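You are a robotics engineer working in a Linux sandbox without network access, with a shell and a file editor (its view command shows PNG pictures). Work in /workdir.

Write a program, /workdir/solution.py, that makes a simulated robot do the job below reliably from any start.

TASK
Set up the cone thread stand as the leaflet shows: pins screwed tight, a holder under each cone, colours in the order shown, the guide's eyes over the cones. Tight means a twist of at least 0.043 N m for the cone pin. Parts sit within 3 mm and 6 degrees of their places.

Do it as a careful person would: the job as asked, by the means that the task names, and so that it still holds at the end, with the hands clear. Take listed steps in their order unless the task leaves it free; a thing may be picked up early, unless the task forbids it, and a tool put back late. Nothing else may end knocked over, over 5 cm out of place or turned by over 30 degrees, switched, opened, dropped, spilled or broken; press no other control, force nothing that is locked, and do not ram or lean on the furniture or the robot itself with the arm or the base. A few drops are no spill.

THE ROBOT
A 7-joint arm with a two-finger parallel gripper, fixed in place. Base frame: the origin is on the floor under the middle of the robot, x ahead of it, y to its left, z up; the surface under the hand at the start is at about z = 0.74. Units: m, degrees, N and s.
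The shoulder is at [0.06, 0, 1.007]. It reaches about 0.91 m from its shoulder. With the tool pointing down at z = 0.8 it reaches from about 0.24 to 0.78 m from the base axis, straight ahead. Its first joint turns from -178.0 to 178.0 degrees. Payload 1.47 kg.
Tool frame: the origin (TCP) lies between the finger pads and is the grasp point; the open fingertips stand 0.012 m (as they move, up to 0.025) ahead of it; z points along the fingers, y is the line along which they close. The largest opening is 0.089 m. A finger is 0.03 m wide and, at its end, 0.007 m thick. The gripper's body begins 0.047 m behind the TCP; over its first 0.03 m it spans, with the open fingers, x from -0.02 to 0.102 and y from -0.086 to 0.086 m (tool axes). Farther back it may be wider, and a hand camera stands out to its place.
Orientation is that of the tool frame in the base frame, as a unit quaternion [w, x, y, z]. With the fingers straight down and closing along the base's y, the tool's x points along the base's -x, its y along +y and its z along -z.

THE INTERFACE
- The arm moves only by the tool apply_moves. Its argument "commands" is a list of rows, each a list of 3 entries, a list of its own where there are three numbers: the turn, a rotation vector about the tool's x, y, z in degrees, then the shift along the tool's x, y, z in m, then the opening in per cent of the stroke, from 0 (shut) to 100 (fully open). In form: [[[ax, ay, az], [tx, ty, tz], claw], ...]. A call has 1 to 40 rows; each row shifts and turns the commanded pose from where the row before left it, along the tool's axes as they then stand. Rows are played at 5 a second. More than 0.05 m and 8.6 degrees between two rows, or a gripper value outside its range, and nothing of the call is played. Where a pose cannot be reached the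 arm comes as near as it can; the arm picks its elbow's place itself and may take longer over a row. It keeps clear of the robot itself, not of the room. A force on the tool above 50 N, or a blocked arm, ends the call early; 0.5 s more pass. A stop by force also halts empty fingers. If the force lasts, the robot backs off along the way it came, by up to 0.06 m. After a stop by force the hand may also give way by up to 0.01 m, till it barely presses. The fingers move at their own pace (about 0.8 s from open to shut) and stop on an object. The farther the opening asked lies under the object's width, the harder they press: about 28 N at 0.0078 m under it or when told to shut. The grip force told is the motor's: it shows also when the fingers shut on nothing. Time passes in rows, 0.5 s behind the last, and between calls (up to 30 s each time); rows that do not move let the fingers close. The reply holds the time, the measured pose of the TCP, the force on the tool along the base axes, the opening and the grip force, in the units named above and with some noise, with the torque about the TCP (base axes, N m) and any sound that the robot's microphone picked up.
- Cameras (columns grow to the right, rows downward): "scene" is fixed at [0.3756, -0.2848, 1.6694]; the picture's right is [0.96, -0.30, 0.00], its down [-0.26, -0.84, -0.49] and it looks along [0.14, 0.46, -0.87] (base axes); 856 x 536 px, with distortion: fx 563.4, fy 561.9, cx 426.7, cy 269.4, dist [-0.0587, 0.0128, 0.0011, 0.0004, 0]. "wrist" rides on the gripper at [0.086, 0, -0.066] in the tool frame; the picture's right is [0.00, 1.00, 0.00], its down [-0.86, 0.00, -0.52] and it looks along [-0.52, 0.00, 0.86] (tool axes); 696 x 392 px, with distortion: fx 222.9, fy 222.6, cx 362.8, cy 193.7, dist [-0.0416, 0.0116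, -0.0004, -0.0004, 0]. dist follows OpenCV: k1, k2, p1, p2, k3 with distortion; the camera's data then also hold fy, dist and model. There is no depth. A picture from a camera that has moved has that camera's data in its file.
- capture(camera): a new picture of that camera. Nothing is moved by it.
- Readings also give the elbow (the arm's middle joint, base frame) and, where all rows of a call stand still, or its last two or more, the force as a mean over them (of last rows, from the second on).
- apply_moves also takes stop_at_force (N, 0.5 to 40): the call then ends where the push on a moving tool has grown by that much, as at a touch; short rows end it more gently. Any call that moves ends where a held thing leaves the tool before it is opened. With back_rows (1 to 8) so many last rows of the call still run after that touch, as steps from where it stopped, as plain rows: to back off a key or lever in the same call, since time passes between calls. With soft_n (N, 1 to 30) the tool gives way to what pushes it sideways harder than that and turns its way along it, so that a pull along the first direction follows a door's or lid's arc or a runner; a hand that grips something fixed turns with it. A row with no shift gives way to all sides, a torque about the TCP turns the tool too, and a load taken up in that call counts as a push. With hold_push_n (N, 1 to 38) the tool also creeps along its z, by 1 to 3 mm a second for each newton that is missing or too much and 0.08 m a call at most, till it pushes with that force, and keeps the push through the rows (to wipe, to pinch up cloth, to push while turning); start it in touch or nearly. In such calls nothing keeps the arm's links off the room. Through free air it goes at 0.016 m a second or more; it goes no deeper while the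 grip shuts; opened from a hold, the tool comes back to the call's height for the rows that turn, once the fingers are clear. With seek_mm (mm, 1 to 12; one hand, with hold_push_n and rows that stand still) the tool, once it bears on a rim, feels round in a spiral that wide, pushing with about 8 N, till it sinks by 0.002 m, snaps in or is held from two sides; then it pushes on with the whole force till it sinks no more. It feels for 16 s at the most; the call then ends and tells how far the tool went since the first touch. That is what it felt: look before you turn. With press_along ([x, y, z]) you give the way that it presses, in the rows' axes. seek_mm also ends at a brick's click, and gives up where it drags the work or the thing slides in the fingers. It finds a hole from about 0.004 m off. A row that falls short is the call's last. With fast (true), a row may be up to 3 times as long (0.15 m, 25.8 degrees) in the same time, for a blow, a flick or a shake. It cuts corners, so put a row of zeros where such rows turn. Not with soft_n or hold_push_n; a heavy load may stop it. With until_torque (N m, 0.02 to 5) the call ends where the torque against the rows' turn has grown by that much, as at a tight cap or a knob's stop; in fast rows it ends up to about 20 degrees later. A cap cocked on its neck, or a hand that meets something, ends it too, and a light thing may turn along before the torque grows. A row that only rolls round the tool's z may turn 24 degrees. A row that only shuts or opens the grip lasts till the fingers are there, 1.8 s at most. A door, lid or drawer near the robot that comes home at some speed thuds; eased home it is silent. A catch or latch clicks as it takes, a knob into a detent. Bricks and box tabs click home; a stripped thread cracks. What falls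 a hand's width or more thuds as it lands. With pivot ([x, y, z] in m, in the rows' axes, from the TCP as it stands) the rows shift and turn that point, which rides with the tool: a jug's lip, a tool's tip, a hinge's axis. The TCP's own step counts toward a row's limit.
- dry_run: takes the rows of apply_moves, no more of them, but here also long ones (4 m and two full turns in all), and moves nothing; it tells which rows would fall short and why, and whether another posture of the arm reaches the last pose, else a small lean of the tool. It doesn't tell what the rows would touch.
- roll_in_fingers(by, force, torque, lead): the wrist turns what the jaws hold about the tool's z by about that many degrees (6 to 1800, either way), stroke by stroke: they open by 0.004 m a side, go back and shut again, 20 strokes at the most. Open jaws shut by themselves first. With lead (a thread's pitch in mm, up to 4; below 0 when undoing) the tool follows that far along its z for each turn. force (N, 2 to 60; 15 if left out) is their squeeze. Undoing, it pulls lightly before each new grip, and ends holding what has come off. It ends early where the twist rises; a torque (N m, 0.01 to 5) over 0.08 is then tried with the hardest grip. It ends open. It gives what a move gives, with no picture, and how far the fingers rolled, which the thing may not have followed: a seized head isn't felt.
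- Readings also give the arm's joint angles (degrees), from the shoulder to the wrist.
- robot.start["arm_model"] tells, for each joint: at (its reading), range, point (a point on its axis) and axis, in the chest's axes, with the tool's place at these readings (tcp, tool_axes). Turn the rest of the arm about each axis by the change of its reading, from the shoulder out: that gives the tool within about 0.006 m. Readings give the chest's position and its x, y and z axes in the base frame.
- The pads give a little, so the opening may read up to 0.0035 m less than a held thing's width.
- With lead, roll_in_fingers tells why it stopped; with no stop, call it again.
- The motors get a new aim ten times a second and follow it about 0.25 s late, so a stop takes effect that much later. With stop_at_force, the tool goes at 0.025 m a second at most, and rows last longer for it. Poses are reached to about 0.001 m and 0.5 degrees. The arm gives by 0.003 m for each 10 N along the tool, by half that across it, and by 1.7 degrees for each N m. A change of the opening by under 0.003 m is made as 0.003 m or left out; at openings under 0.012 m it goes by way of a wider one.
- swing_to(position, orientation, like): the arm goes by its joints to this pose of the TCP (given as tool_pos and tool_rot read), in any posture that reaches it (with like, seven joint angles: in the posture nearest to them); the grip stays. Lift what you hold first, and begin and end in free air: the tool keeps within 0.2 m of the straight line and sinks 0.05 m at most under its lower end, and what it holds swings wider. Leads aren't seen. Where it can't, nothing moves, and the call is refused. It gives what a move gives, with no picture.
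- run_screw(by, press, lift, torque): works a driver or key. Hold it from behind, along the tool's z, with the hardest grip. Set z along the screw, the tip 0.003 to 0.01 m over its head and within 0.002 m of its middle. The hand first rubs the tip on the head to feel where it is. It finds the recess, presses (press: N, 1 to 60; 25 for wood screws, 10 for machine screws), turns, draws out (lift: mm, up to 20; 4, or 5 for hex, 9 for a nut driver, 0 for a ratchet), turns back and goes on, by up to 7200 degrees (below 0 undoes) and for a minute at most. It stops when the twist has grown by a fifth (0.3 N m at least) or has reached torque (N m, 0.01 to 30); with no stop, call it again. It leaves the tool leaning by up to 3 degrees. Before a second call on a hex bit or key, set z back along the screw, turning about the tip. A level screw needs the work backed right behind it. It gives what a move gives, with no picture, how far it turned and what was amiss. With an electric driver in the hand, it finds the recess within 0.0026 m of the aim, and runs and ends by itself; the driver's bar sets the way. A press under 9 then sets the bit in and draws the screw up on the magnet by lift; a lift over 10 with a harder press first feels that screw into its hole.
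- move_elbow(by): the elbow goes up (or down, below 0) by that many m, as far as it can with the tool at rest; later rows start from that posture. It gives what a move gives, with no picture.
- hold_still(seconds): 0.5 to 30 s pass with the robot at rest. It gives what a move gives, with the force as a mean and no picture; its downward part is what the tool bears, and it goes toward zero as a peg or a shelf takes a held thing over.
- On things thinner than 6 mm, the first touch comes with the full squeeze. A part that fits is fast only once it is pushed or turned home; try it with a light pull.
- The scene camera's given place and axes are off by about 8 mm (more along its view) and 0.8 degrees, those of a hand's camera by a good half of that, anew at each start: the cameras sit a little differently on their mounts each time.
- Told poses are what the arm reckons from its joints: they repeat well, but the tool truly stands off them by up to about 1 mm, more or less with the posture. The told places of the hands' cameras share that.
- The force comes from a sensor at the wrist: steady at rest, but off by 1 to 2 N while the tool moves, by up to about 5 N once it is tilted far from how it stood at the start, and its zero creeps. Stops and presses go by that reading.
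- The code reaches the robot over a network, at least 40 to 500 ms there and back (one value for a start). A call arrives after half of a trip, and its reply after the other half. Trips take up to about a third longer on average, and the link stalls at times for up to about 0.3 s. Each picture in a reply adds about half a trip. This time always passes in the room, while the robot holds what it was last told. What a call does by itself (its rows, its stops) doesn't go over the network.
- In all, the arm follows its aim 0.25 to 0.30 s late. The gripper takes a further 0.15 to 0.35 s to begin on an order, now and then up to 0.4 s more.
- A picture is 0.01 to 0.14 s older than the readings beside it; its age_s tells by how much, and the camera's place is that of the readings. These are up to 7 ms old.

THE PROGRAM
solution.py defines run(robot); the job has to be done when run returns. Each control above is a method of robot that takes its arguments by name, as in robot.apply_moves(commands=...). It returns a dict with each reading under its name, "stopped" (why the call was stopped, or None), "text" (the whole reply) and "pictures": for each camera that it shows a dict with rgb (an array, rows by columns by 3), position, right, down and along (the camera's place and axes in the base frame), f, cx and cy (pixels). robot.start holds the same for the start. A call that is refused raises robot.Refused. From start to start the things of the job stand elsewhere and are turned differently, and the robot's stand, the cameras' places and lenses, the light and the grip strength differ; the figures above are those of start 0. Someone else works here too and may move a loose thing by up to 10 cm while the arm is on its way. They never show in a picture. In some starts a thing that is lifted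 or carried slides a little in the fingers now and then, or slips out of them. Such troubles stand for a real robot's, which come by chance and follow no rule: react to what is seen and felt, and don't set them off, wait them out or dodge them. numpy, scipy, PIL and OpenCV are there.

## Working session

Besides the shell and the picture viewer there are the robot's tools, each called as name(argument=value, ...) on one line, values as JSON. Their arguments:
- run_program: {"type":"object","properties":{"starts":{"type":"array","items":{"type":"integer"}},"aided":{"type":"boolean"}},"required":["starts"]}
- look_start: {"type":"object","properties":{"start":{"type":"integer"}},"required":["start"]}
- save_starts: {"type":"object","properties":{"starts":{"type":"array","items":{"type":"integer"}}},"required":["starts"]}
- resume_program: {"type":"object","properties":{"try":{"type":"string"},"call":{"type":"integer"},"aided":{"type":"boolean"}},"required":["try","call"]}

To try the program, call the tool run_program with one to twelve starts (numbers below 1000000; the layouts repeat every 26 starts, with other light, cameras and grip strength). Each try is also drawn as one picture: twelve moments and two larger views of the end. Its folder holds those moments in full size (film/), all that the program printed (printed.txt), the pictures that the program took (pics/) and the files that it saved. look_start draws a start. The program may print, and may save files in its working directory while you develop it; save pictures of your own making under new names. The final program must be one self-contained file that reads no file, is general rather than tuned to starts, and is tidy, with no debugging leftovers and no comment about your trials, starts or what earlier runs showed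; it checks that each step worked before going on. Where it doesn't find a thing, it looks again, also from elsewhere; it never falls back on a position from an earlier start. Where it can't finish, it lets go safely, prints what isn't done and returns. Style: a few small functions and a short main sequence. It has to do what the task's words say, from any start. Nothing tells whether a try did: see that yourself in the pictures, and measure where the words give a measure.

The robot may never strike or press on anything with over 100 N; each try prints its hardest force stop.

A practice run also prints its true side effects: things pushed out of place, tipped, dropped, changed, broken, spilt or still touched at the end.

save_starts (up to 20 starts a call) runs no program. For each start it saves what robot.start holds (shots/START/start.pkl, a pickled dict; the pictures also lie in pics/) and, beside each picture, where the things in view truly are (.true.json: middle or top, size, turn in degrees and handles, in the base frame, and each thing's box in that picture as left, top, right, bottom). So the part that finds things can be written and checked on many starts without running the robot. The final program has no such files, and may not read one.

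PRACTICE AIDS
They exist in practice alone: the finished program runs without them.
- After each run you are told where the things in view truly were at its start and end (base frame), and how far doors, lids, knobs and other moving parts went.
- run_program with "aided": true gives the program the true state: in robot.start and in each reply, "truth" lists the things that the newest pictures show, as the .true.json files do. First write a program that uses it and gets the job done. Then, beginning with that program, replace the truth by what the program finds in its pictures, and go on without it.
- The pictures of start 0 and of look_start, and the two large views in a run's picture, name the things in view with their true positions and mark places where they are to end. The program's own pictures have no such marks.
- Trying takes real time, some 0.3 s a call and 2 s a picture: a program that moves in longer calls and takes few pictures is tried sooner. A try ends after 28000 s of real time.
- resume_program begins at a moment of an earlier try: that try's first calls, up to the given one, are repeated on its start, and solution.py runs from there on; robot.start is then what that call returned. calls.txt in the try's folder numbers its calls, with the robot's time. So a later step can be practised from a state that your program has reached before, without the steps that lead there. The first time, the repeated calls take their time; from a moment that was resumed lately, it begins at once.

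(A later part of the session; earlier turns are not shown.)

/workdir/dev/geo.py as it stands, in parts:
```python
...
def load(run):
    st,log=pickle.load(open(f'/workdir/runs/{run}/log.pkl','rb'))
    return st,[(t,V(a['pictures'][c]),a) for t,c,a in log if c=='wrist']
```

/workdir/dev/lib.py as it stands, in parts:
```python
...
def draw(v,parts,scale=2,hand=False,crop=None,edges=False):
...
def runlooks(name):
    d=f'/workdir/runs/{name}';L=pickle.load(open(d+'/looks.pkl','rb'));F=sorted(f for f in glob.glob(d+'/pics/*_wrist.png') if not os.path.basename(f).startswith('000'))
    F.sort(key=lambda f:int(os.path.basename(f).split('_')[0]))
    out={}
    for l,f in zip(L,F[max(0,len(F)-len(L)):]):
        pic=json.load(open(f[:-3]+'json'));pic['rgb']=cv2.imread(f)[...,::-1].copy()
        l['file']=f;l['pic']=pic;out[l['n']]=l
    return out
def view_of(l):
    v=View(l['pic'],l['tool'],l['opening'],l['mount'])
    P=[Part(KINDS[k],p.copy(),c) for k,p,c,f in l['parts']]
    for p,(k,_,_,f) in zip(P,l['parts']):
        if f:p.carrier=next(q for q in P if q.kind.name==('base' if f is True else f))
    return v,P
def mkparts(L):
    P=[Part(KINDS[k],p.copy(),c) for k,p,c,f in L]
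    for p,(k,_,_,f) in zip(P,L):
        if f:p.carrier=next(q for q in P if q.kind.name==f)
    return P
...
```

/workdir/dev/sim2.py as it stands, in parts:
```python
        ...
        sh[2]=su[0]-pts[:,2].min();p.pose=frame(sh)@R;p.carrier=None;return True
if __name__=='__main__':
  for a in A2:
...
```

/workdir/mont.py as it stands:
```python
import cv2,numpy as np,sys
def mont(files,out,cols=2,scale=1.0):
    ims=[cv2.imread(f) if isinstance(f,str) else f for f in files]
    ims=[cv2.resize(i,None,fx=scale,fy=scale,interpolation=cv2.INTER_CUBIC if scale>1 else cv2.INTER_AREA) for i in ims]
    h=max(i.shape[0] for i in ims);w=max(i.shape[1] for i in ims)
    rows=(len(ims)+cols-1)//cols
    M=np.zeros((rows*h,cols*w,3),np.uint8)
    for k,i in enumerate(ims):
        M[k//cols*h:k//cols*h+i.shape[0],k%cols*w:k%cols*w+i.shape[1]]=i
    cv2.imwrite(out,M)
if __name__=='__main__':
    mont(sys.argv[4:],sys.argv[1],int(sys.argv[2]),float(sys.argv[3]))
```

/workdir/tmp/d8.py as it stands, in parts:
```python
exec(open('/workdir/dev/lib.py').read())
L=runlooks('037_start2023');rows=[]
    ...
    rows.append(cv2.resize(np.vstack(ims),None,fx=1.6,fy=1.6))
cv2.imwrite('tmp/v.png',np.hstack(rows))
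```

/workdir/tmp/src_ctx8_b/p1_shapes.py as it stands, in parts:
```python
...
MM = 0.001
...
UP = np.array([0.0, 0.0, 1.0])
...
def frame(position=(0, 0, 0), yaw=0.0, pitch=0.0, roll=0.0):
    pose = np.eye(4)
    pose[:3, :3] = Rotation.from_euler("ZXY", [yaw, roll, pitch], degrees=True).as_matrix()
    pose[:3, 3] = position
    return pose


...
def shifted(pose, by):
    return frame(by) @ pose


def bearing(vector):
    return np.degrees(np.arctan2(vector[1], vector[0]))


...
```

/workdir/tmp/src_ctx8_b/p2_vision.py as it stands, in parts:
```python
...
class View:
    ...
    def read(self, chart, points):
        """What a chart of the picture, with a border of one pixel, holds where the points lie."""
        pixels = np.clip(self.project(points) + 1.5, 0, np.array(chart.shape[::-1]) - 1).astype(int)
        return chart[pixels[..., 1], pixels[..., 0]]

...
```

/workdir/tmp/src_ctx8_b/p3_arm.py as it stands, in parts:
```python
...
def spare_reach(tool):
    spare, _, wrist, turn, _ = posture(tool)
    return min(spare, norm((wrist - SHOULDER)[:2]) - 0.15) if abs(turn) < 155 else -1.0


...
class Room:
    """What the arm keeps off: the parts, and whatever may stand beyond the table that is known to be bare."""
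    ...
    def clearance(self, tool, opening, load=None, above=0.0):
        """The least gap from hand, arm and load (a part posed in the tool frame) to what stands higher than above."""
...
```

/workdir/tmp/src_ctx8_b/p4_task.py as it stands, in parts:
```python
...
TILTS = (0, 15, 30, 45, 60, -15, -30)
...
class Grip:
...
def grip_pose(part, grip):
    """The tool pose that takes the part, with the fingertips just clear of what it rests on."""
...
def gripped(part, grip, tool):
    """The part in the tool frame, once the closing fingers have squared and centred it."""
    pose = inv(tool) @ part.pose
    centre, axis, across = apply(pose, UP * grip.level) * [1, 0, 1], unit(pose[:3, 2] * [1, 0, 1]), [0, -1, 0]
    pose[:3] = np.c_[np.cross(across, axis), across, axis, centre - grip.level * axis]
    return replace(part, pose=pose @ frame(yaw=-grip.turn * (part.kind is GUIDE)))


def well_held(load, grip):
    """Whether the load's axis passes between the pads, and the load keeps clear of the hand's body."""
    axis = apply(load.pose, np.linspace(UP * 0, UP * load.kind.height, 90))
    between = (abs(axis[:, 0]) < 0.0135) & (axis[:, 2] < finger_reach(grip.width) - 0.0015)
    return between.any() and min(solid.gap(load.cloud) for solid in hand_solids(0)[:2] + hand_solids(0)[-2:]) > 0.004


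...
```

run_program(starts=[2003,2007,2009,2012,2016,2021,2023,2025])

```text
start 2003: the program ran to its end; ended at 1399 s after 664 calls; force stops 1, the hardest at 50 N; side effects: none; picture: runs/038_start2003/film.png
truly, at the start (base frame, m): cone stand base middle [0.659, 0.291, 0.764], turned 168.0 degrees; cone holder middle [0.402, 0.085, 0.757], turned 83.0 degrees; thread cone middle [0.721, 0.113, 0.79], turned 102.0 degrees; cone holder middle [0.601, 0.109, 0.757], turned 14.0 degrees; thread cone middle [0.406, -0.037, 0.79], turned 106.0 degrees; cone holder middle [0.512, 0.155, 0.757], turned 79.0 degrees; thread cone middle [0.657, -0.039, 0.79], turned -173.0 degrees; square mast middle [0.65, 0.475, 0.834], turned -90.0 degrees; thread guide middle [0.427, 0.453, 0.753], turned -100.0 degrees; cone pin middle [0.51, 0.475, 0.784], turned -90.0 degrees; cone pin middle [0.555, 0.475, 0.784], turned -90.0 degrees; cone pin middle [0.6, 0.475, 0.784], turned -90.0 degrees
truly, at the end (base frame, m): cone stand base middle [0.659, 0.29, 0.764], turned 168.0 degrees; cone holder middle [0.402, 0.085, 0.757], turned 83.0 degrees; thread cone middle [0.721, 0.113, 0.79], turned 102.0 degrees; cone holder middle [0.601, 0.109, 0.757], turned 14.0 degrees; thread cone middle [0.406, -0.037, 0.79], turned 106.0 degrees; cone holder middle [0.512, 0.155, 0.757], turned 79.0 degrees; thread cone middle [0.657, -0.039, 0.79], turned -173.0 degrees; square mast middle [0.65, 0.475, 0.834], turned -90.0 degrees; thread guide middle [0.359, 0.488, 0.753], turned -112.0 degrees; cone pin middle [0.741, 0.291, 0.79], turned 51.0 degrees; cone pin middle [0.663, 0.308, 0.79], turned -15.0 degrees; cone pin middle [0.585, 0.325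, 0.79], turned 82.0 degrees; cone stand leaflet middle [0.924, 0.322, 0.873], turned -90.0 degrees
Trying again, as the pin slipped out.
Trying again, as the pin slipped out.
Trying again, as the pin slipped out.
Trying again, as the fingers missed the pin.
Trying again, as the pin slipped out.
cpu 289 troubles [(43, 'the pin slipped out'), (43, 'search pin'), (208, 'the pin slipped out'), (208, 'search pin'), (236, 'search pin'), (356, 'the pin slipped out'), (356, 'search pin'), (458, 'the fingers missed the pin'), (458, 'search pin'), (559, 'the pin slipped out'), (559, 'search pin')]

start 2007: the program ran to its end; ended at 125 s after 56 calls; force stops 0; side effects: none; picture: runs/038_start2007/film.png
truly, at the start (base frame, m): cone stand base middle [0.611, 0.219, 0.764], turned 84.0 degrees; cone holder middle [0.546, -0.01, 0.757], turned 46.0 degrees; thread cone middle [0.747, 0.339, 0.79], turned -84.0 degrees; cone holder middle [0.444, -0.004, 0.757], turned 152.0 degrees; thread cone middle [0.64, 0.043, 0.79], turned -87.0 degrees; cone holder middle [0.76, -0.102, 0.757], turned -80.0 degrees; thread cone middle [0.483, 0.106, 0.79], turned 157.0 degrees; square mast middle [0.65, 0.425, 0.834], turned -90.0 degrees; thread guide middle [0.599, 0.557, 0.753], turned -115.0 degrees; cone pin middle [0.51, 0.425, 0.784], turned -90.0 degrees; cone pin middle [0.555, 0.425, 0.784], turned -90.0 degrees; cone pin middle [0.6, 0.425, 0.784], turned -90.0 degrees
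truly, at the end (base frame, m): cone stand base middle [0.611, 0.219, 0.764], turned 84.0 degrees; cone holder middle [0.546, -0.01, 0.757], turned 46.0 degrees; thread cone middle [0.747, 0.339, 0.79], turned -84.0 degrees; cone holder middle [0.444, -0.004, 0.757], turned 152.0 degrees; thread cone middle [0.64, 0.043, 0.79], turned -87.0 degrees; cone holder middle [0.76, -0.102, 0.757], turned -80.0 degrees; thread cone middle [0.483, 0.106, 0.79], turned 157.0 degrees; square mast middle [0.65, 0.425, 0.834], turned -90.0 degrees; thread guide middle [0.599, 0.557, 0.753], turned -115.0 degrees; cone pin middle [0.522, 0.386, 0.745], turned 103.0 degrees; cone pin middle [0.555, 0.425, 0.784], turned -90.0 degrees; cone pin middle [0.6, 0.425, 0.784], turned -90.0 degrees
truly, parts that move: pink mailer right inner wall turns from 90 (shut) to 0 (open) degrees: 0 at the start, 0 to 0 on the way, 0 at the end
Trying again, as the pin slipped out.
Trying again, as there is no way to take the pin.
Trying again, as there is no way to take the pin.
Trying again, as there is no way to take the pin.
Trying again, as there is no way to take the pin.
Trying again, as there is no way to take the pin.
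Stopped, as the pin couldn't be fitted. Not fitted: pin, pin, pin.
cpu 43 troubles [(43, 'the pin slipped out'), (43, 'search pin'), (55, 'there is no way to take the pin'), (55, 'there is no way to take the pin'), (55, 'there is no way to take the pin'), (55, 'there is no way to take the pin'), (55, 'there is no way to take the pin'), (55, "the pin couldn't be fitted")]

start 2009: the program ran to its end; ended at 124 s after 57 calls; force stops 0; side effects: none; picture: runs/038_start2009/film.png
truly, at the start (base frame, m): cone stand base middle [0.547, 0.238, 0.764], turned -86.0 degrees; cone holder middle [0.507, 0.0, 0.757], turned 125.0 degrees; thread cone middle [0.434, 0.087, 0.79], turned 88.0 degrees; cone holder middle [0.677, 0.132, 0.757], turned 140.0 degrees; thread cone middle [0.661, -0.056, 0.79], turned 146.0 degrees; cone holder middle [0.365, -0.052, 0.757], turned 178.0 degrees; thread cone middle [0.392, 0.323, 0.79], turned 122.0 degrees; square mast middle [0.6, 0.425, 0.834], turned -90.0 degrees; thread guide middle [0.415, 0.503, 0.753], turned 2.0 degrees; cone pin middle [0.46, 0.425, 0.784], turned -90.0 degrees; cone pin middle [0.505, 0.425, 0.784], turned -90.0 degrees; cone pin middle [0.55, 0.425, 0.784], turned -90.0 degrees; cone stand leaflet middle [0.851, 0.168, 0.873], turned -85.0 degrees
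truly, at the end (base frame, m): cone stand base middle [0.547, 0.238, 0.764], turned -86.0 degrees; cone holder middle [0.507, 0.0, 0.757], turned 125.0 degrees; thread cone middle [0.434, 0.087, 0.79], turned 88.0 degrees; cone holder middle [0.677, 0.132, 0.757], turned 140.0 degrees; thread cone middle [0.661, -0.056, 0.79], turned 146.0 degrees; cone holder middle [0.365, -0.052, 0.757], turned 178.0 degrees; thread cone middle [0.392, 0.323, 0.79], turned 122.0 degrees; square mast middle [0.6, 0.425, 0.834], turned -90.0 degrees; thread guide middle [0.415, 0.503, 0.753], turned 2.0 degrees; cone pin middle [0.459, 0.355, 0.745], turned 1.0 degrees; cone pin middle [0.505, 0.425, 0.784], turned -90.0 degrees; cone pin middle [0.55, 0.425, 0.784], turned -90.0 degrees; address label middle [0.623, 0.73, 0.815], turned -90.0 degrees
truly, parts that move: pink mailer right inner wall turns from 90 (shut) to 0 (open) degrees: 0 at the start, 0 to 0 on the way, 0 at the end
Trying again, as the pin slipped out.
Trying again, as there is no way to take the pin.
Trying again, as there is no way to take the pin.
Trying again, as there is no way to take the pin.
Trying again, as there is no way to take the pin.
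Trying again, as there is no way to take the pin.
Stopped, as the pin couldn't be fitted. Not fitted: pin, pin, pin.
cpu 42 troubles [(43, 'the pin slipped out'), (43, 'search pin'), (56, 'there is no way to take the pin'), (56, 'there is no way to take the pin'), (56, 'there is no way to take the pin'), (56, 'there is no way to take the pin'), (56, 'there is no way to take the pin'), (56, "the pin couldn't be fitted")]

start 2012: the program ran to its end; ended at 1137 s after 496 calls; force stops 0; side effects: none; picture: runs/038_start2012/film.png
truly, at the start (base frame, m): cone stand base middle [0.521, 0.313, 0.764], turned -97.0 degrees; cone holder middle [0.667, 0.064, 0.757], turned -153.0 degrees; thread cone middle [0.675, 0.384, 0.79], turned 78.0 degrees; cone holder middle [0.662, 0.285, 0.757], turned -83.0 degrees; thread cone middle [0.434, 0.119, 0.79], turned -102.0 degrees; cone holder middle [0.493, 0.03, 0.757], turned -6.0 degrees; thread cone middle [0.394, 0.313, 0.79], turned -84.0 degrees; square mast middle [0.6, 0.475, 0.834], turned -90.0 degrees; thread guide middle [0.544, 0.62, 0.753], turned -16.0 degrees; cone pin middle [0.46, 0.475, 0.784], turned -90.0 degrees; cone pin middle [0.505, 0.475, 0.784], turned -90.0 degrees; cone pin middle [0.55, 0.475, 0.784], turned -90.0 degrees; plain roller middle [0.51, -0.11, 0.758], turned -90.0 degrees; leader roller middle [0.518, -0.166, 0.758], turned -90.0 degrees; leader roller middle [0.518, -0.222, 0.758], turned -90.0 degrees
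truly, at the end (base frame, m): cone stand base middle [0.52, 0.313, 0.764], turned -97.0 degrees; cone holder middle [0.667, 0.064, 0.757], turned -153.0 degrees; thread cone middle [0.675, 0.384, 0.79], turned 78.0 degrees; cone holder middle [0.662, 0.285, 0.757], turned -83.0 degrees; thread cone middle [0.434, 0.119, 0.79], turned -102.0 degrees; cone holder middle [0.493, 0.03, 0.757], turned -6.0 degrees; thread cone middle [0.394, 0.313, 0.79], turned -84.0 degrees; square mast middle [0.6, 0.475, 0.834], turned -90.0 degrees; thread guide middle [0.544, 0.62, 0.753], turned -16.0 degrees; cone pin middle [0.511, 0.395, 0.79], turned 71.0 degrees; cone pin middle [0.501, 0.316, 0.79], turned -146.0 degrees; cone pin middle [0.491, 0.236, 0.79], turned 126.0 degrees; cone stand leaflet middle [0.879, 0.273, 0.873], turned -91.0 degrees
truly, parts that move: pink mailer right inner wall turns from 90 (shut) to 0 (open) degrees: 0 at the start, 0 to 0 on the way, 0 at the end
Trying again, as the pin slipped out.
Trying again, as the pin slipped out.
Trying again, as the pin slipped out.
Trying again, as the pin slipped out.
cpu 294 troubles [(43, 'the pin slipped out'), (43, 'search pin'), (66, 'the pin slipped out'), (66, 'search pin'), (93, 'search pin'), (214, 'the pin slipped out'), (214, 'search pin'), (241, 'search pin'), (365, 'the pin slipped out'), (365, 'search pin'), (392, 'search pin')]

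start 2016: the program ran to its end; ended at 852 s after 414 calls; force stops 0; side effects: none; picture: runs/038_start2016/film.png
truly, at the start (base frame, m): cone stand base middle [0.579, 0.304, 0.764], turned 162.0 degrees; cone holder middle [0.396, -0.272, 0.757], turned 120.0 degrees; thread cone middle [0.564, -0.106, 0.79], turned -61.0 degrees; cone holder middle [0.638, -0.333, 0.757], turned 4.0 degrees; thread cone middle [0.431, -0.09, 0.79], turned 37.0 degrees; cone holder middle [0.64, -0.013, 0.757], turned -145.0 degrees; thread cone middle [0.476, 0.033, 0.79], turned -44.0 degrees; square mast middle [0.6, 0.175, 0.834], turned -90.0 degrees; thread guide middle [0.364, 0.079, 0.753], turned -91.0 degrees; cone pin middle [0.46, 0.175, 0.784], turned -90.0 degrees; cone pin middle [0.505, 0.175, 0.784], turned -90.0 degrees; cone pin middle [0.55, 0.175, 0.784], turned -90.0 degrees; binding pack middle [0.42, 0.485, 0.748], turned -6.0 degrees; address label middle [0.623, 0.48, 0.815], turned -90.0 degrees; label feeder middle [0.661, 0.48, 0.777], turned -90.0 degrees
truly, at the end (base frame, m): cone stand base middle [0.579, 0.305, 0.764], turned 162.0 degrees; cone holder middle [0.396, -0.272, 0.757], turned 120.0 degrees; thread cone middle [0.564, -0.106, 0.79], turned -61.0 degrees; cone holder middle [0.638, -0.333, 0.757], turned 4.0 degrees; thread cone middle [0.431, -0.09, 0.79], turned 37.0 degrees; cone holder middle [0.64, -0.013, 0.757], turned -145.0 degrees; thread cone middle [0.476, 0.033, 0.79], turned -44.0 degrees; square mast middle [0.6, 0.175, 0.834], turned -90.0 degrees; thread guide middle [0.364, 0.079, 0.753], turned -91.0 degrees; cone pin middle [0.661, 0.298, 0.79], turned 178.0 degrees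; cone pin middle [0.585, 0.323, 0.79], turned -179.0 degrees; cone pin middle [0.509, 0.347, 0.79], turned -98.0 degrees; address label middle [0.623, 0.48, 0.815], turned -90.0 degrees; label feeder middle [0.661, 0.48, 0.777], turned -90.0 degrees; binding pack middle [0.42, 0.485, 0.748], turned -6.0 degrees; pink mailer right inner wall middle [0.465, 0.595, 0.741], turned to 0.0 degrees (shut 90.0, open 0.0)
truly, parts that move: pink mailer right front ear turns from 90 (shut) to 0 (open) degrees: -0 at the start, -0 to -0 on the way, -0 at the end; pink mailer right inner wall turns from 90 (shut) to 0 (open) degrees: 0 at the start, 0 to 0 on the way, 0 at the end; pink mailer right wall top turns from 90 (shut) to 0 (open) degrees: 0 at the start, 0 to 0 on the way, 0 at the end
Trying again, as the pin slipped out.
Trying again, as the pin slipped out.
Trying again, as the pin slipped out.
cpu 152 troubles [(44, 'the pin slipped out'), (44, 'search pin'), (162, 'the pin slipped out'), (162, 'search pin'), (281, 'the pin slipped out'), (281, 'search pin'), (308, 'search pin')]

start 2021: the program ran to its end; ended at 916 s after 454 calls; force stops 0; side effects: none; picture: runs/038_start2021/film.png
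truly, at the start (base frame, m): cone stand base middle [0.634, 0.176, 0.764], turned -103.0 degrees; cone holder middle [0.527, -0.108, 0.757], turned 146.0 degrees; thread cone middle [0.478, 0.129, 0.79], turned 41.0 degrees; cone holder middle [0.398, 0.129, 0.757], turned 92.0 degrees; thread cone middle [0.765, 0.059, 0.79], turned -93.0 degrees; cone holder middle [0.488, 0.007, 0.757], turned 113.0 degrees; thread cone middle [0.651, -0.021, 0.79], turned -146.0 degrees; square mast middle [0.65, 0.375, 0.834], turned -90.0 degrees; thread guide middle [0.539, 0.507, 0.753], turned 167.0 degrees; cone pin middle [0.51, 0.375, 0.784], turned -90.0 degrees; cone pin middle [0.555, 0.375, 0.784], turned -90.0 degrees; cone pin middle [0.6, 0.375, 0.784], turned -90.0 degrees
truly, at the end (base frame, m): cone stand base middle [0.634, 0.176, 0.764], turned -103.0 degrees; cone holder middle [0.527, -0.108, 0.757], turned 146.0 degrees; thread cone middle [0.478, 0.129, 0.79], turned 41.0 degrees; cone holder middle [0.398, 0.129, 0.757], turned 92.0 degrees; thread cone middle [0.765, 0.059, 0.79], turned -93.0 degrees; cone holder middle [0.488, 0.007, 0.757], turned 113.0 degrees; thread cone middle [0.651, -0.021, 0.79], turned -146.0 degrees; square mast middle [0.65, 0.375, 0.834], turned -90.0 degrees; thread guide middle [0.539, 0.507, 0.753], turned 167.0 degrees; cone pin middle [0.633, 0.259, 0.79], turned 113.0 degrees; cone pin middle [0.615, 0.181, 0.79], turned 38.0 degrees; cone pin middle [0.597, 0.102, 0.79], turned 102.0 degrees; cone stand leaflet middle [0.918, 0.278, 0.873], turned -91.0 degrees; plain roller middle [0.56, -0.21, 0.758], turned -90.0 degrees
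Trying again, as the pin slipped out.
Trying again, as the fingers missed the pin.
Trying again, as the pin slipped out.
Trying again, as the pin slipped out.
cpu 103 troubles [(43, 'the pin slipped out'), (43, 'search pin'), (93, 'the fingers missed the pin'), (93, 'search pin'), (228, 'the pin slipped out'), (228, 'search pin'), (348, 'the pin slipped out'), (348, 'search pin')]

start 2023: the program ran to its end; ended at 746 s after 372 calls; force stops 0; side effects: cone pin0 on the floor; picture: runs/038_start2023/film.png
truly, at the start (base frame, m): cone stand base middle [0.628, 0.31, 0.764], turned 5.0 degrees; cone holder middle [0.433, 0.271, 0.757], turned 7.0 degrees; thread cone middle [0.683, 0.048, 0.79], turned -98.0 degrees; cone holder middle [0.558, -0.018, 0.757], turned 167.0 degrees; thread cone middle [0.489, 0.177, 0.79], turned -20.0 degrees; cone holder middle [0.688, 0.182, 0.757], turned -166.0 degrees; thread cone middle [0.47, 0.013, 0.79], turned 106.0 degrees; square mast middle [0.65, 0.475, 0.834], turned -90.0 degrees; thread guide middle [0.663, 0.607, 0.753], turned 179.0 degrees; cone pin middle [0.51, 0.475, 0.784], turned -90.0 degrees; cone pin middle [0.555, 0.475, 0.784], turned -90.0 degrees; cone pin middle [0.6, 0.475, 0.784], turned -90.0 degrees
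truly, at the end (base frame, m): cone stand base middle [0.628, 0.31, 0.764], turned 5.0 degrees; cone holder middle [0.433, 0.271, 0.757], turned 7.0 degrees; thread cone middle [0.683, 0.048, 0.79], turned -98.0 degrees; cone holder middle [0.558, -0.018, 0.757], turned 167.0 degrees; thread cone middle [0.489, 0.177, 0.79], turned -20.0 degrees; cone holder middle [0.688, 0.182, 0.757], turned -166.0 degrees; thread cone middle [0.47, 0.013, 0.79], turned 106.0 degrees; square mast middle [0.65, 0.475, 0.834], turned -90.0 degrees; thread guide middle [0.663, 0.607, 0.753], turned 179.0 degrees; cone pin middle [0.06, 0.981, 0.005], turned 44.0 degrees; cone pin middle [0.555, 0.475, 0.784], turned -90.0 degrees; cone pin middle [0.6, 0.475, 0.784], turned -90.0 degrees; plain roller middle [0.56, -0.11, 0.758], turned -90.0 degrees; leader roller middle [0.568, -0.166, 0.758], turned -90.0 degrees; leader roller middle [0.568, -0.222, 0.758], turned -90.0 degrees; plain roller middle [0.56, -0.278, 0.758], turned -90.0 degrees
truly, parts that move: pink mailer right inner wall turns from 90 (shut) to 0 (open) degrees: 0 at the start, 0 to 0 on the way, 0 at the end
Trying again, as the pin slipped out.
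Trying again, as the pin wasn't found.
Trying again, as the pin wasn't found.
Trying again, as the pin wasn't found.
Trying again, as the pin wasn't found.
Trying again, as the pin wasn't found.
Stopped, as the pin couldn't be fitted. Not fitted: pin, pin, pin.
cpu 238 troubles [(44, 'the pin slipped out'), (44, 'search pin'), (110, "the pin wasn't found"), (110, 'search pin'), (175, "the pin wasn't found"), (175, 'search pin'), (241, "the pin wasn't found"), (241, 'search pin'), (307, "the pin wasn't found"), (307, 'search pin'), (371, "the pin wasn't found"), (371, "the pin couldn't be fitted")]

start 2025: the program ran to its end; ended at 728 s after 353 calls; force stops 0; side effects: none; picture: runs/038_start2025/film.png
truly, at the start (base frame, m): cone stand base middle [0.547, 0.227, 0.764], turned -88.0 degrees; cone holder middle [0.605, 0.047, 0.757], turned 139.0 degrees; thread cone middle [0.678, 0.257, 0.79], turned -16.0 degrees; cone holder middle [0.486, -0.081, 0.757], turned 17.0 degrees; thread cone middle [0.401, 0.129, 0.79], turned 62.0 degrees; cone holder middle [0.754, -0.065, 0.757], turned -123.0 degrees; thread cone middle [0.351, 0.301, 0.79], turned 164.0 degrees; square mast middle [0.6, 0.425, 0.834], turned -90.0 degrees; thread guide middle [0.425, 0.538, 0.753], turned -92.0 degrees; cone pin middle [0.46, 0.425, 0.784], turned -90.0 degrees; cone pin middle [0.505, 0.425, 0.784], turned -90.0 degrees; cone pin middle [0.55, 0.425, 0.784], turned -90.0 degrees
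truly, at the end (base frame, m): cone stand base middle [0.545, 0.227, 0.764], turned -88.0 degrees; cone holder middle [0.605, 0.047, 0.757], turned 139.0 degrees; thread cone middle [0.678, 0.257, 0.79], turned -16.0 degrees; cone holder middle [0.486, -0.081, 0.757], turned 17.0 degrees; thread cone middle [0.399, 0.126, 0.79], turned 62.0 degrees; cone holder middle [0.754, -0.065, 0.757], turned -123.0 degrees; thread cone middle [0.351, 0.301, 0.79], turned 164.0 degrees; square mast middle [0.6, 0.425, 0.834], turned -90.0 degrees; thread guide middle [0.425, 0.538, 0.753], turned -92.0 degrees; cone pin middle [0.523, 0.307, 0.79], turned -56.0 degrees; cone pin middle [0.526, 0.227, 0.79], turned 94.0 degrees; cone pin middle [0.397, 0.16, 0.745], turned -109.0 degrees
truly, parts that move: pink mailer right inner wall turns from 90 (shut) to 0 (open) degrees: 0 at the start, 0 to 0 on the way, 0 at the end
Trying again, as the pin slipped out.
Trying again, as the pin slipped out.
Trying again, as the pin slipped out.
Trying again, as the pin slipped out.
Trying again, as there is no way to take the pin.
Trying again, as there is no way to take the pin.
Trying again, as there is no way to take the pin.
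Trying again, as there is no way to take the pin.
Trying again, as there is no way to take the pin.
Stopped, as the pin couldn't be fitted. Not fitted: pin.
cpu 154 troubles [(42, 'the pin slipped out'), (42, 'search pin'), (71, 'search pin'), (191, 'the pin slipped out'), (191, 'search pin'), (229, 'the pin slipped out'), (229, 'search pin'), (327, 'the pin slipped out'), (327, 'search pin'), (352, 'there is no way to take the pin'), (352, 'there is no way to take the pin'), (352, 'there is no way to take the pin'), (352, 'there is no way to take the pin'), (352, 'there is no way to take the pin'), (352, "the pin couldn't be fitted")]
```

```bash
cd /workdir; grep -n -B14 -A6 "above 50\|50 N\|force on the tool ex\|too large" runs/038_start2003/log.txt | cut -c1-230 | head -40; cat > tmp/d5.py <<'E'
exec(open('/workdir/dev/lib.py').read())
ims=[]
for run,ns,c in (('2007',(55,49),[.522,.386,.745]),('2009',(56,50),[.459,.355,.745]),('2025',(352,346),[.397,.16,.745])):
  L=runlooks('038_start'+run)
  for n in ns:
    n=min(L,key=lambda k:abs(k-n))
    v,P=view_of(L[n]);im=draw(v,[],2,crop=(c,90));cv2.putText(im,f'{run} {n}',(5,25),0,.8,(0,255,255),2);ims.append(im)
cv2.imwrite('tmp/v.png',np.vstack([np.hstack(ims[::2]),np.hstack(ims[1::2])]))
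E
OMP_NUM_THREADS=1 python3 tmp/d5.py; for s in 2007 2009 2025; do grep -- "-> pin.*score" runs/038_start$s/log.txt | tail -1 | cut -c1-130; done
```

```text
653-1154.1 #549      . move_ 0 {'by': 0.1} [679.9   0.1 985.5] h135.0 t0.1 F [ 0.7  0.7 -0.8] M0.000 w88.7 g0 J-12,31,18,73,-9,78,-130 e26  {'out of reach, approached as far as the arm can': 'row 1'}
654-1155.3 #550    review . (Kind(name='cone', solids=[<<run_path>.Solid object at 0x7f2c7c840290>, <<run_path>.Solid object at 0x7f2c7c840110>], marks=[<<run_path>.Solid object at 0x7f2c7d00eba0>], holds={58: 45.5, 35: 51, 15: 55
655-1155.3 #550     -> [] cpu5.3
656-1155.3 #550    -> pin[591.4 316.9 757.5] y124.4 up7 LOST score 0.00 mid [588.4 321.3 797.9] [] cpu7.1
657-1155.3 #550   -> pin[468.6 441.9 745. ] y-108.4 up90 None
658-1155.3 #550  next_leg pin[468.6 441.9 745. ] y-108.4 up90 place[585.  324.3 755. ]
659-1155.3 #550   -> ['grip(turn0 t-15 L46 o38 s0 c11.7)', 'place[585.  324.3 755. ]'] cpu3.7
660-1155.3 #550  take pin[468.6 441.9 745. ] y-108.4 up90 grip(turn0 t-15 L46 o38 s0 c11.7)
661-1155.3 #550   reach_round pin[468.6 441.9 745. ] y-108.4 up90 grip(turn0 t-15 L46 o38 s0 c11.7)
662-1155.3 #552      . apply 39  [438.6 380.5 824.2] h-115.6 t-15.1 F [ 0.3  0.4 -0.5] M-0.010 w38.0 g0 J47,17,-2,126,14,23,148 e3  
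663-1175.4 #553    review .
664-1175.4 #553     -> [] cpu1.0
665-1175.4 #554      . apply 3  [439.9 381.1 820.2] h-115.5 t-14.7 F [ 0.5  0.5 -0.6] M0.010 w38.0 g0 J47,18,-2,125,14,24,148 e3  
666-1177.9 #555      . apply 4 {'stop_at_force': 8} [439.7 381.7 769. ] h-115.6 t-15.0 F [ 0.6  0.6 -0.6] M0.010 w38.0 g0 J45,25,-0,126,18,16,144 e0  
667:1181.0 #556     . apply 1  [438.7 382.1 769.2] h-115.4 t-15.1 F [ 0.2  0.2 -1.5] M0.010 w10.1 g28 J45,25,0,126,18,16,144 e1 stopped in row 1: the force on the tool passed its limit at 50 N (the readings are from after the stop
668:1182.2 #557     . apply 5  [440.2 381.9 799.4] h-115.4 t-15.2 F [ 0.5  0.5 -0.8] M0.000 w0.0 g23 J46,20,-2,126,16,20,146 e3  {'stops so far': '1, the hardest at 50 N'}
669-1183.9 #557   let_go
670:1183.9 #558      . apply 1  [440.2 381.9 799.4] h-115.5 t-15.1 F [ 0.5  0.6 -0.8] M0.000 w38.0 g0 J46,20,-2,126,16,20,146 e3  {'stops so far': '1, the hardest at 50 N'}
671:1185.4 #559      . apply 4  [439.4 381.9 854.3] h-115.5 t-15.1 F [ 0.3  0.6 -0.9] M0.000 w38.0 g0 J48,14,-4,125,13,28,149 e4  {'stops so far': '1, the hardest at 50 N'}
672-1186.8 #559   !! TROUBLE the pin slipped out 0.13
673-1186.8 #559  search pin[468.9 442.3 775.3] y11.5 up90 LOST
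674-1186.8 #559   scan pin[468.9 442.3 775.3] y11.5 up90 LOST [451.4 405.5 775.2]
675:1186.8 #561      . apply 9  [451.7 405.8 985.2] h-89.2 t-0.2 F [ 1.   0.7 -0.6] M-0.010 w88.7 g0 J48,18,-2,91,1,71,134 e3  {'stops so far': '1, the hardest at 50 N'}
676:1189.5 #564      . apply 16  [451.2 405.6 985. ] h1.3 t0.3 F [ 0.7  0.7 -0.6] M-0.010 w88.7 g0 J39,18,8,92,-3,71,47 e9  {'stops so far': '1, the hardest at 50 N'}
677:1193.8 #567      . apply 16  [451.5 405.7 985.2] h91.1 t0.2 F [ 0.8  0.5 -0.9] M-0.010 w88.7 g0 J30,18,19,92,-6,71,-41 e23  {'stops so far': '1, the hardest at 50 N'}
678:1198.0 #570      . apply 16  [451.4 405.4 985.8] h-179.2 t0.2 F [ 0.9  0.7 -0.7] M0.000 w88.7 g0 J20,20,31,91,-11,72,-128 e38  {'stops so far': '1, the hardest at 50 N'}
679-1202.3 #571    review . (Kind(name='cone', solids=[<<run_path>.Solid object at 0x7f2c7c840290>, <<run_path>.Solid object at 0x7f2c7c840110>], marks=[<<run_path>.Solid object at 0x7f2c7d00eba0>], holds={58: 45.5, 35: 51, 15: 55
680-1202.3 #571     -> ['creamcone[717.4 113.  740. ] y0.0 up0 by 3', 'orangecone[657.2 -43.  740. ] y0.0 up0 by 3', 'guide[383.3 476.4 740. ] y-113.2 up0 by 71'] cpu6.4
681-1202.3 #571    -> pin[469.1 444.6 745. ] y-108.4 up90 LOST score 0.67 mid [451.1 408.  745. ] [] cpu8.2
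682-1202.3 #571   -> pin[469.1 444.6 745. ] y-108.4 up90 None
683-1202.3 #571  next_leg pin[469.1 444.6 745. ] y-108.4 up90 place[585.  324.3 755. ]
684-1202.3 #571   -> ['grip(turn180 t60 L46 o38 s0 c13.0)', 'place[585.  324.3 755. ]'] cpu5.1
685-1202.3 #571  take pin[469.1 444.6 745. ] y-108.4 up90 grip(turn180 t60 L46 o38 s0 c13.0)
686-1202.3 #571   reach_round pin[469.1 444.6 745. ] y-108.4 up90 grip(turn180 t60 L46 o38 s0 c13.0)
687:1202.3 #573      . apply 26  [436.4 376.6 820.7] h64.0 t60.0 F [-0.2 -0.7 -1.8] M0.020 w38.3 g0 J9,19,30,135,145,31,-171 e93  {'stops so far': '1, the hardest at 50 N'}
688:1222.4 #574      . move_ 0 {'by': 0.1} [436.4 376.6 821. ] h64.2 t60.0 F [-0.2 -0.8 -1.8] M0.030 w38.3 g0 J9,19,30,135,145,31,-171 e93  {'out of reach, approached as far as the arm can': 'row 1', 'stops so far': '1, the hardes
689-1223.4 #575    review .
690-1223.4 #575     -> [] cpu1.0
691:1223.4 #576      . apply 3  [435.8 377.  816.6] h63.7 t60.0 F [-0.3 -1.2 -1.8] M0.040 w38.3 g0 J10,19,30,135,146,31,-172 e95  {'stops so far': '1, the hardest at 50 N'}
692:1225.9 #577      . apply 4 {'stop_at_force': 8} [435.8 376.1 767.6] h63.8 t59.6 F [-0.5 -1.4 -1.8] M0.030 w38.3 g0 J19,27,19,134,148,37,-176 e103  {'stops so far': '1, the hardest at 50 N'}
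 110.3 #55    -> pin[480.9 378.6 745. ] y14.0 up90 LOST score 0.52 mid [520.9 386.3 745. ] [] cpu8.5
 109.0 #56    -> pin[458.5 306.7 745. ] y104.0 up90 LOST score 0.56 mid [457.8 347.4 745. ] [] cpu7.6
 710.4 #352    -> pin[360.4 173.2 745. ] y-9.5 up90 LOST score 0.47 mid [398.8 159.6 745. ] [] cpu7.5
```

View /workdir/tmp/v.png

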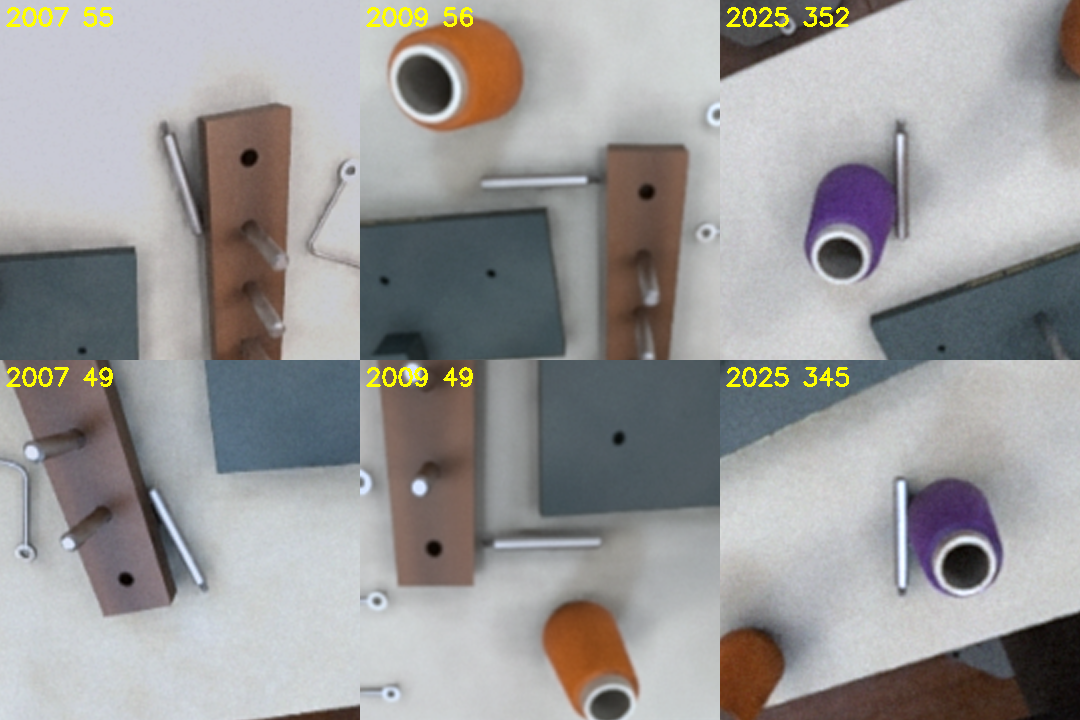

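```bash
cd /workdir && cat > tmp/d9.py <<'E'
exec(open('/workdir/dev/lib.py').read())
np.set_printoptions(precision=1)
def case(run,foot,mid):
    l=pickle.load(open(f'/workdir/runs/{run}/looks.pkl','rb'))[-1];P=mkparts(l['parts']);p=next(p for p,x in zip(P,l['lost']) if x)
    p.pose=frame(np.array(foot)*MM,bearing(np.subtract(mid,foot)),90);return p,Room([q for q in P if q is not p],l['bare'])
CASES=[('038_start2007',[480.9,378.6,745],[520.9,386.3,745]),('038_start2009',[458.5,306.7,745],[457.8,347.4,745]),('038_start2025',[360.4,173.2,745],[398.8,159.6,745])]
if __name__=='__main__':
 for c in CASES:
    p,room=case(*c);R=[]
    for turn,tilt,level,op in product((0,180),TILTS,(-14,-8,0,10,28,46,64,72),(16,22)):
        g=Grip(turn,tilt,level*MM,.01,op*MM);t=grip_pose(p,g)
        if well_held(gripped(p,g,t),g) and spare_reach(t)>.004:
            R.append((round(min(room.clearance(shifted(t,UP*h),g.opening,above=.7412) for h in (0,.025,.05))*1e3,1),turn,tilt,level,op))
    print(c[0],sorted(R,reverse=True)[:7],[r for r in sorted(R,reverse=True) if r[4]==22][:2])
E
OMP_NUM_THREADS=1 python3 tmp/d9.py
```

```text
038_start2007 [(np.float64(-0.2), 0, 45, 64, 22), (np.float64(-0.9), 180, 0, -14, 16), (np.float64(-0.9), 0, 0, -14, 16), (np.float64(-1.2), 180, -15, 46, 22), (np.float64(-1.2), 0, 15, 46, 22), (np.float64(-1.4), 0, 15, -8, 16), (np.float64(-1.5), 180, -30, 64, 16)] [(np.float64(-0.2), 0, 45, 64, 22), (np.float64(-1.2), 180, -15, 46, 22)]
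038_start2009 [(np.float64(2.1), 0, 45, -14, 16), (np.float64(1.7), 180, -30, -8, 16), (np.float64(1.5), 0, 45, -8, 16), (np.float64(1.3), 180, 15, 46, 16), (np.float64(1.0), 0, 45, 0, 16), (np.float64(0.5), 180, 30, 28, 16), (np.float64(0.5), 0, 30, -8, 16)] [(np.float64(-0.4), 180, -30, -8, 22), (np.float64(-0.4), 0, 30, -8, 22)]
038_start2025 [(np.float64(3.7), 0, 15, -8, 16), (np.float64(3.4), 0, 15, -8, 22), (np.float64(0.7), 180, 0, -8, 16), (np.float64(0.7), 180, 0, -14, 16), (np.float64(0.6), 180, 0, -8, 22), (np.float64(0.6), 180, 0, -14, 22), (np.float64(0.2), 0, 15, 0, 16)] [(np.float64(3.4), 0, 15, -8, 22), (np.float64(0.6), 180, 0, -8, 22)]
```

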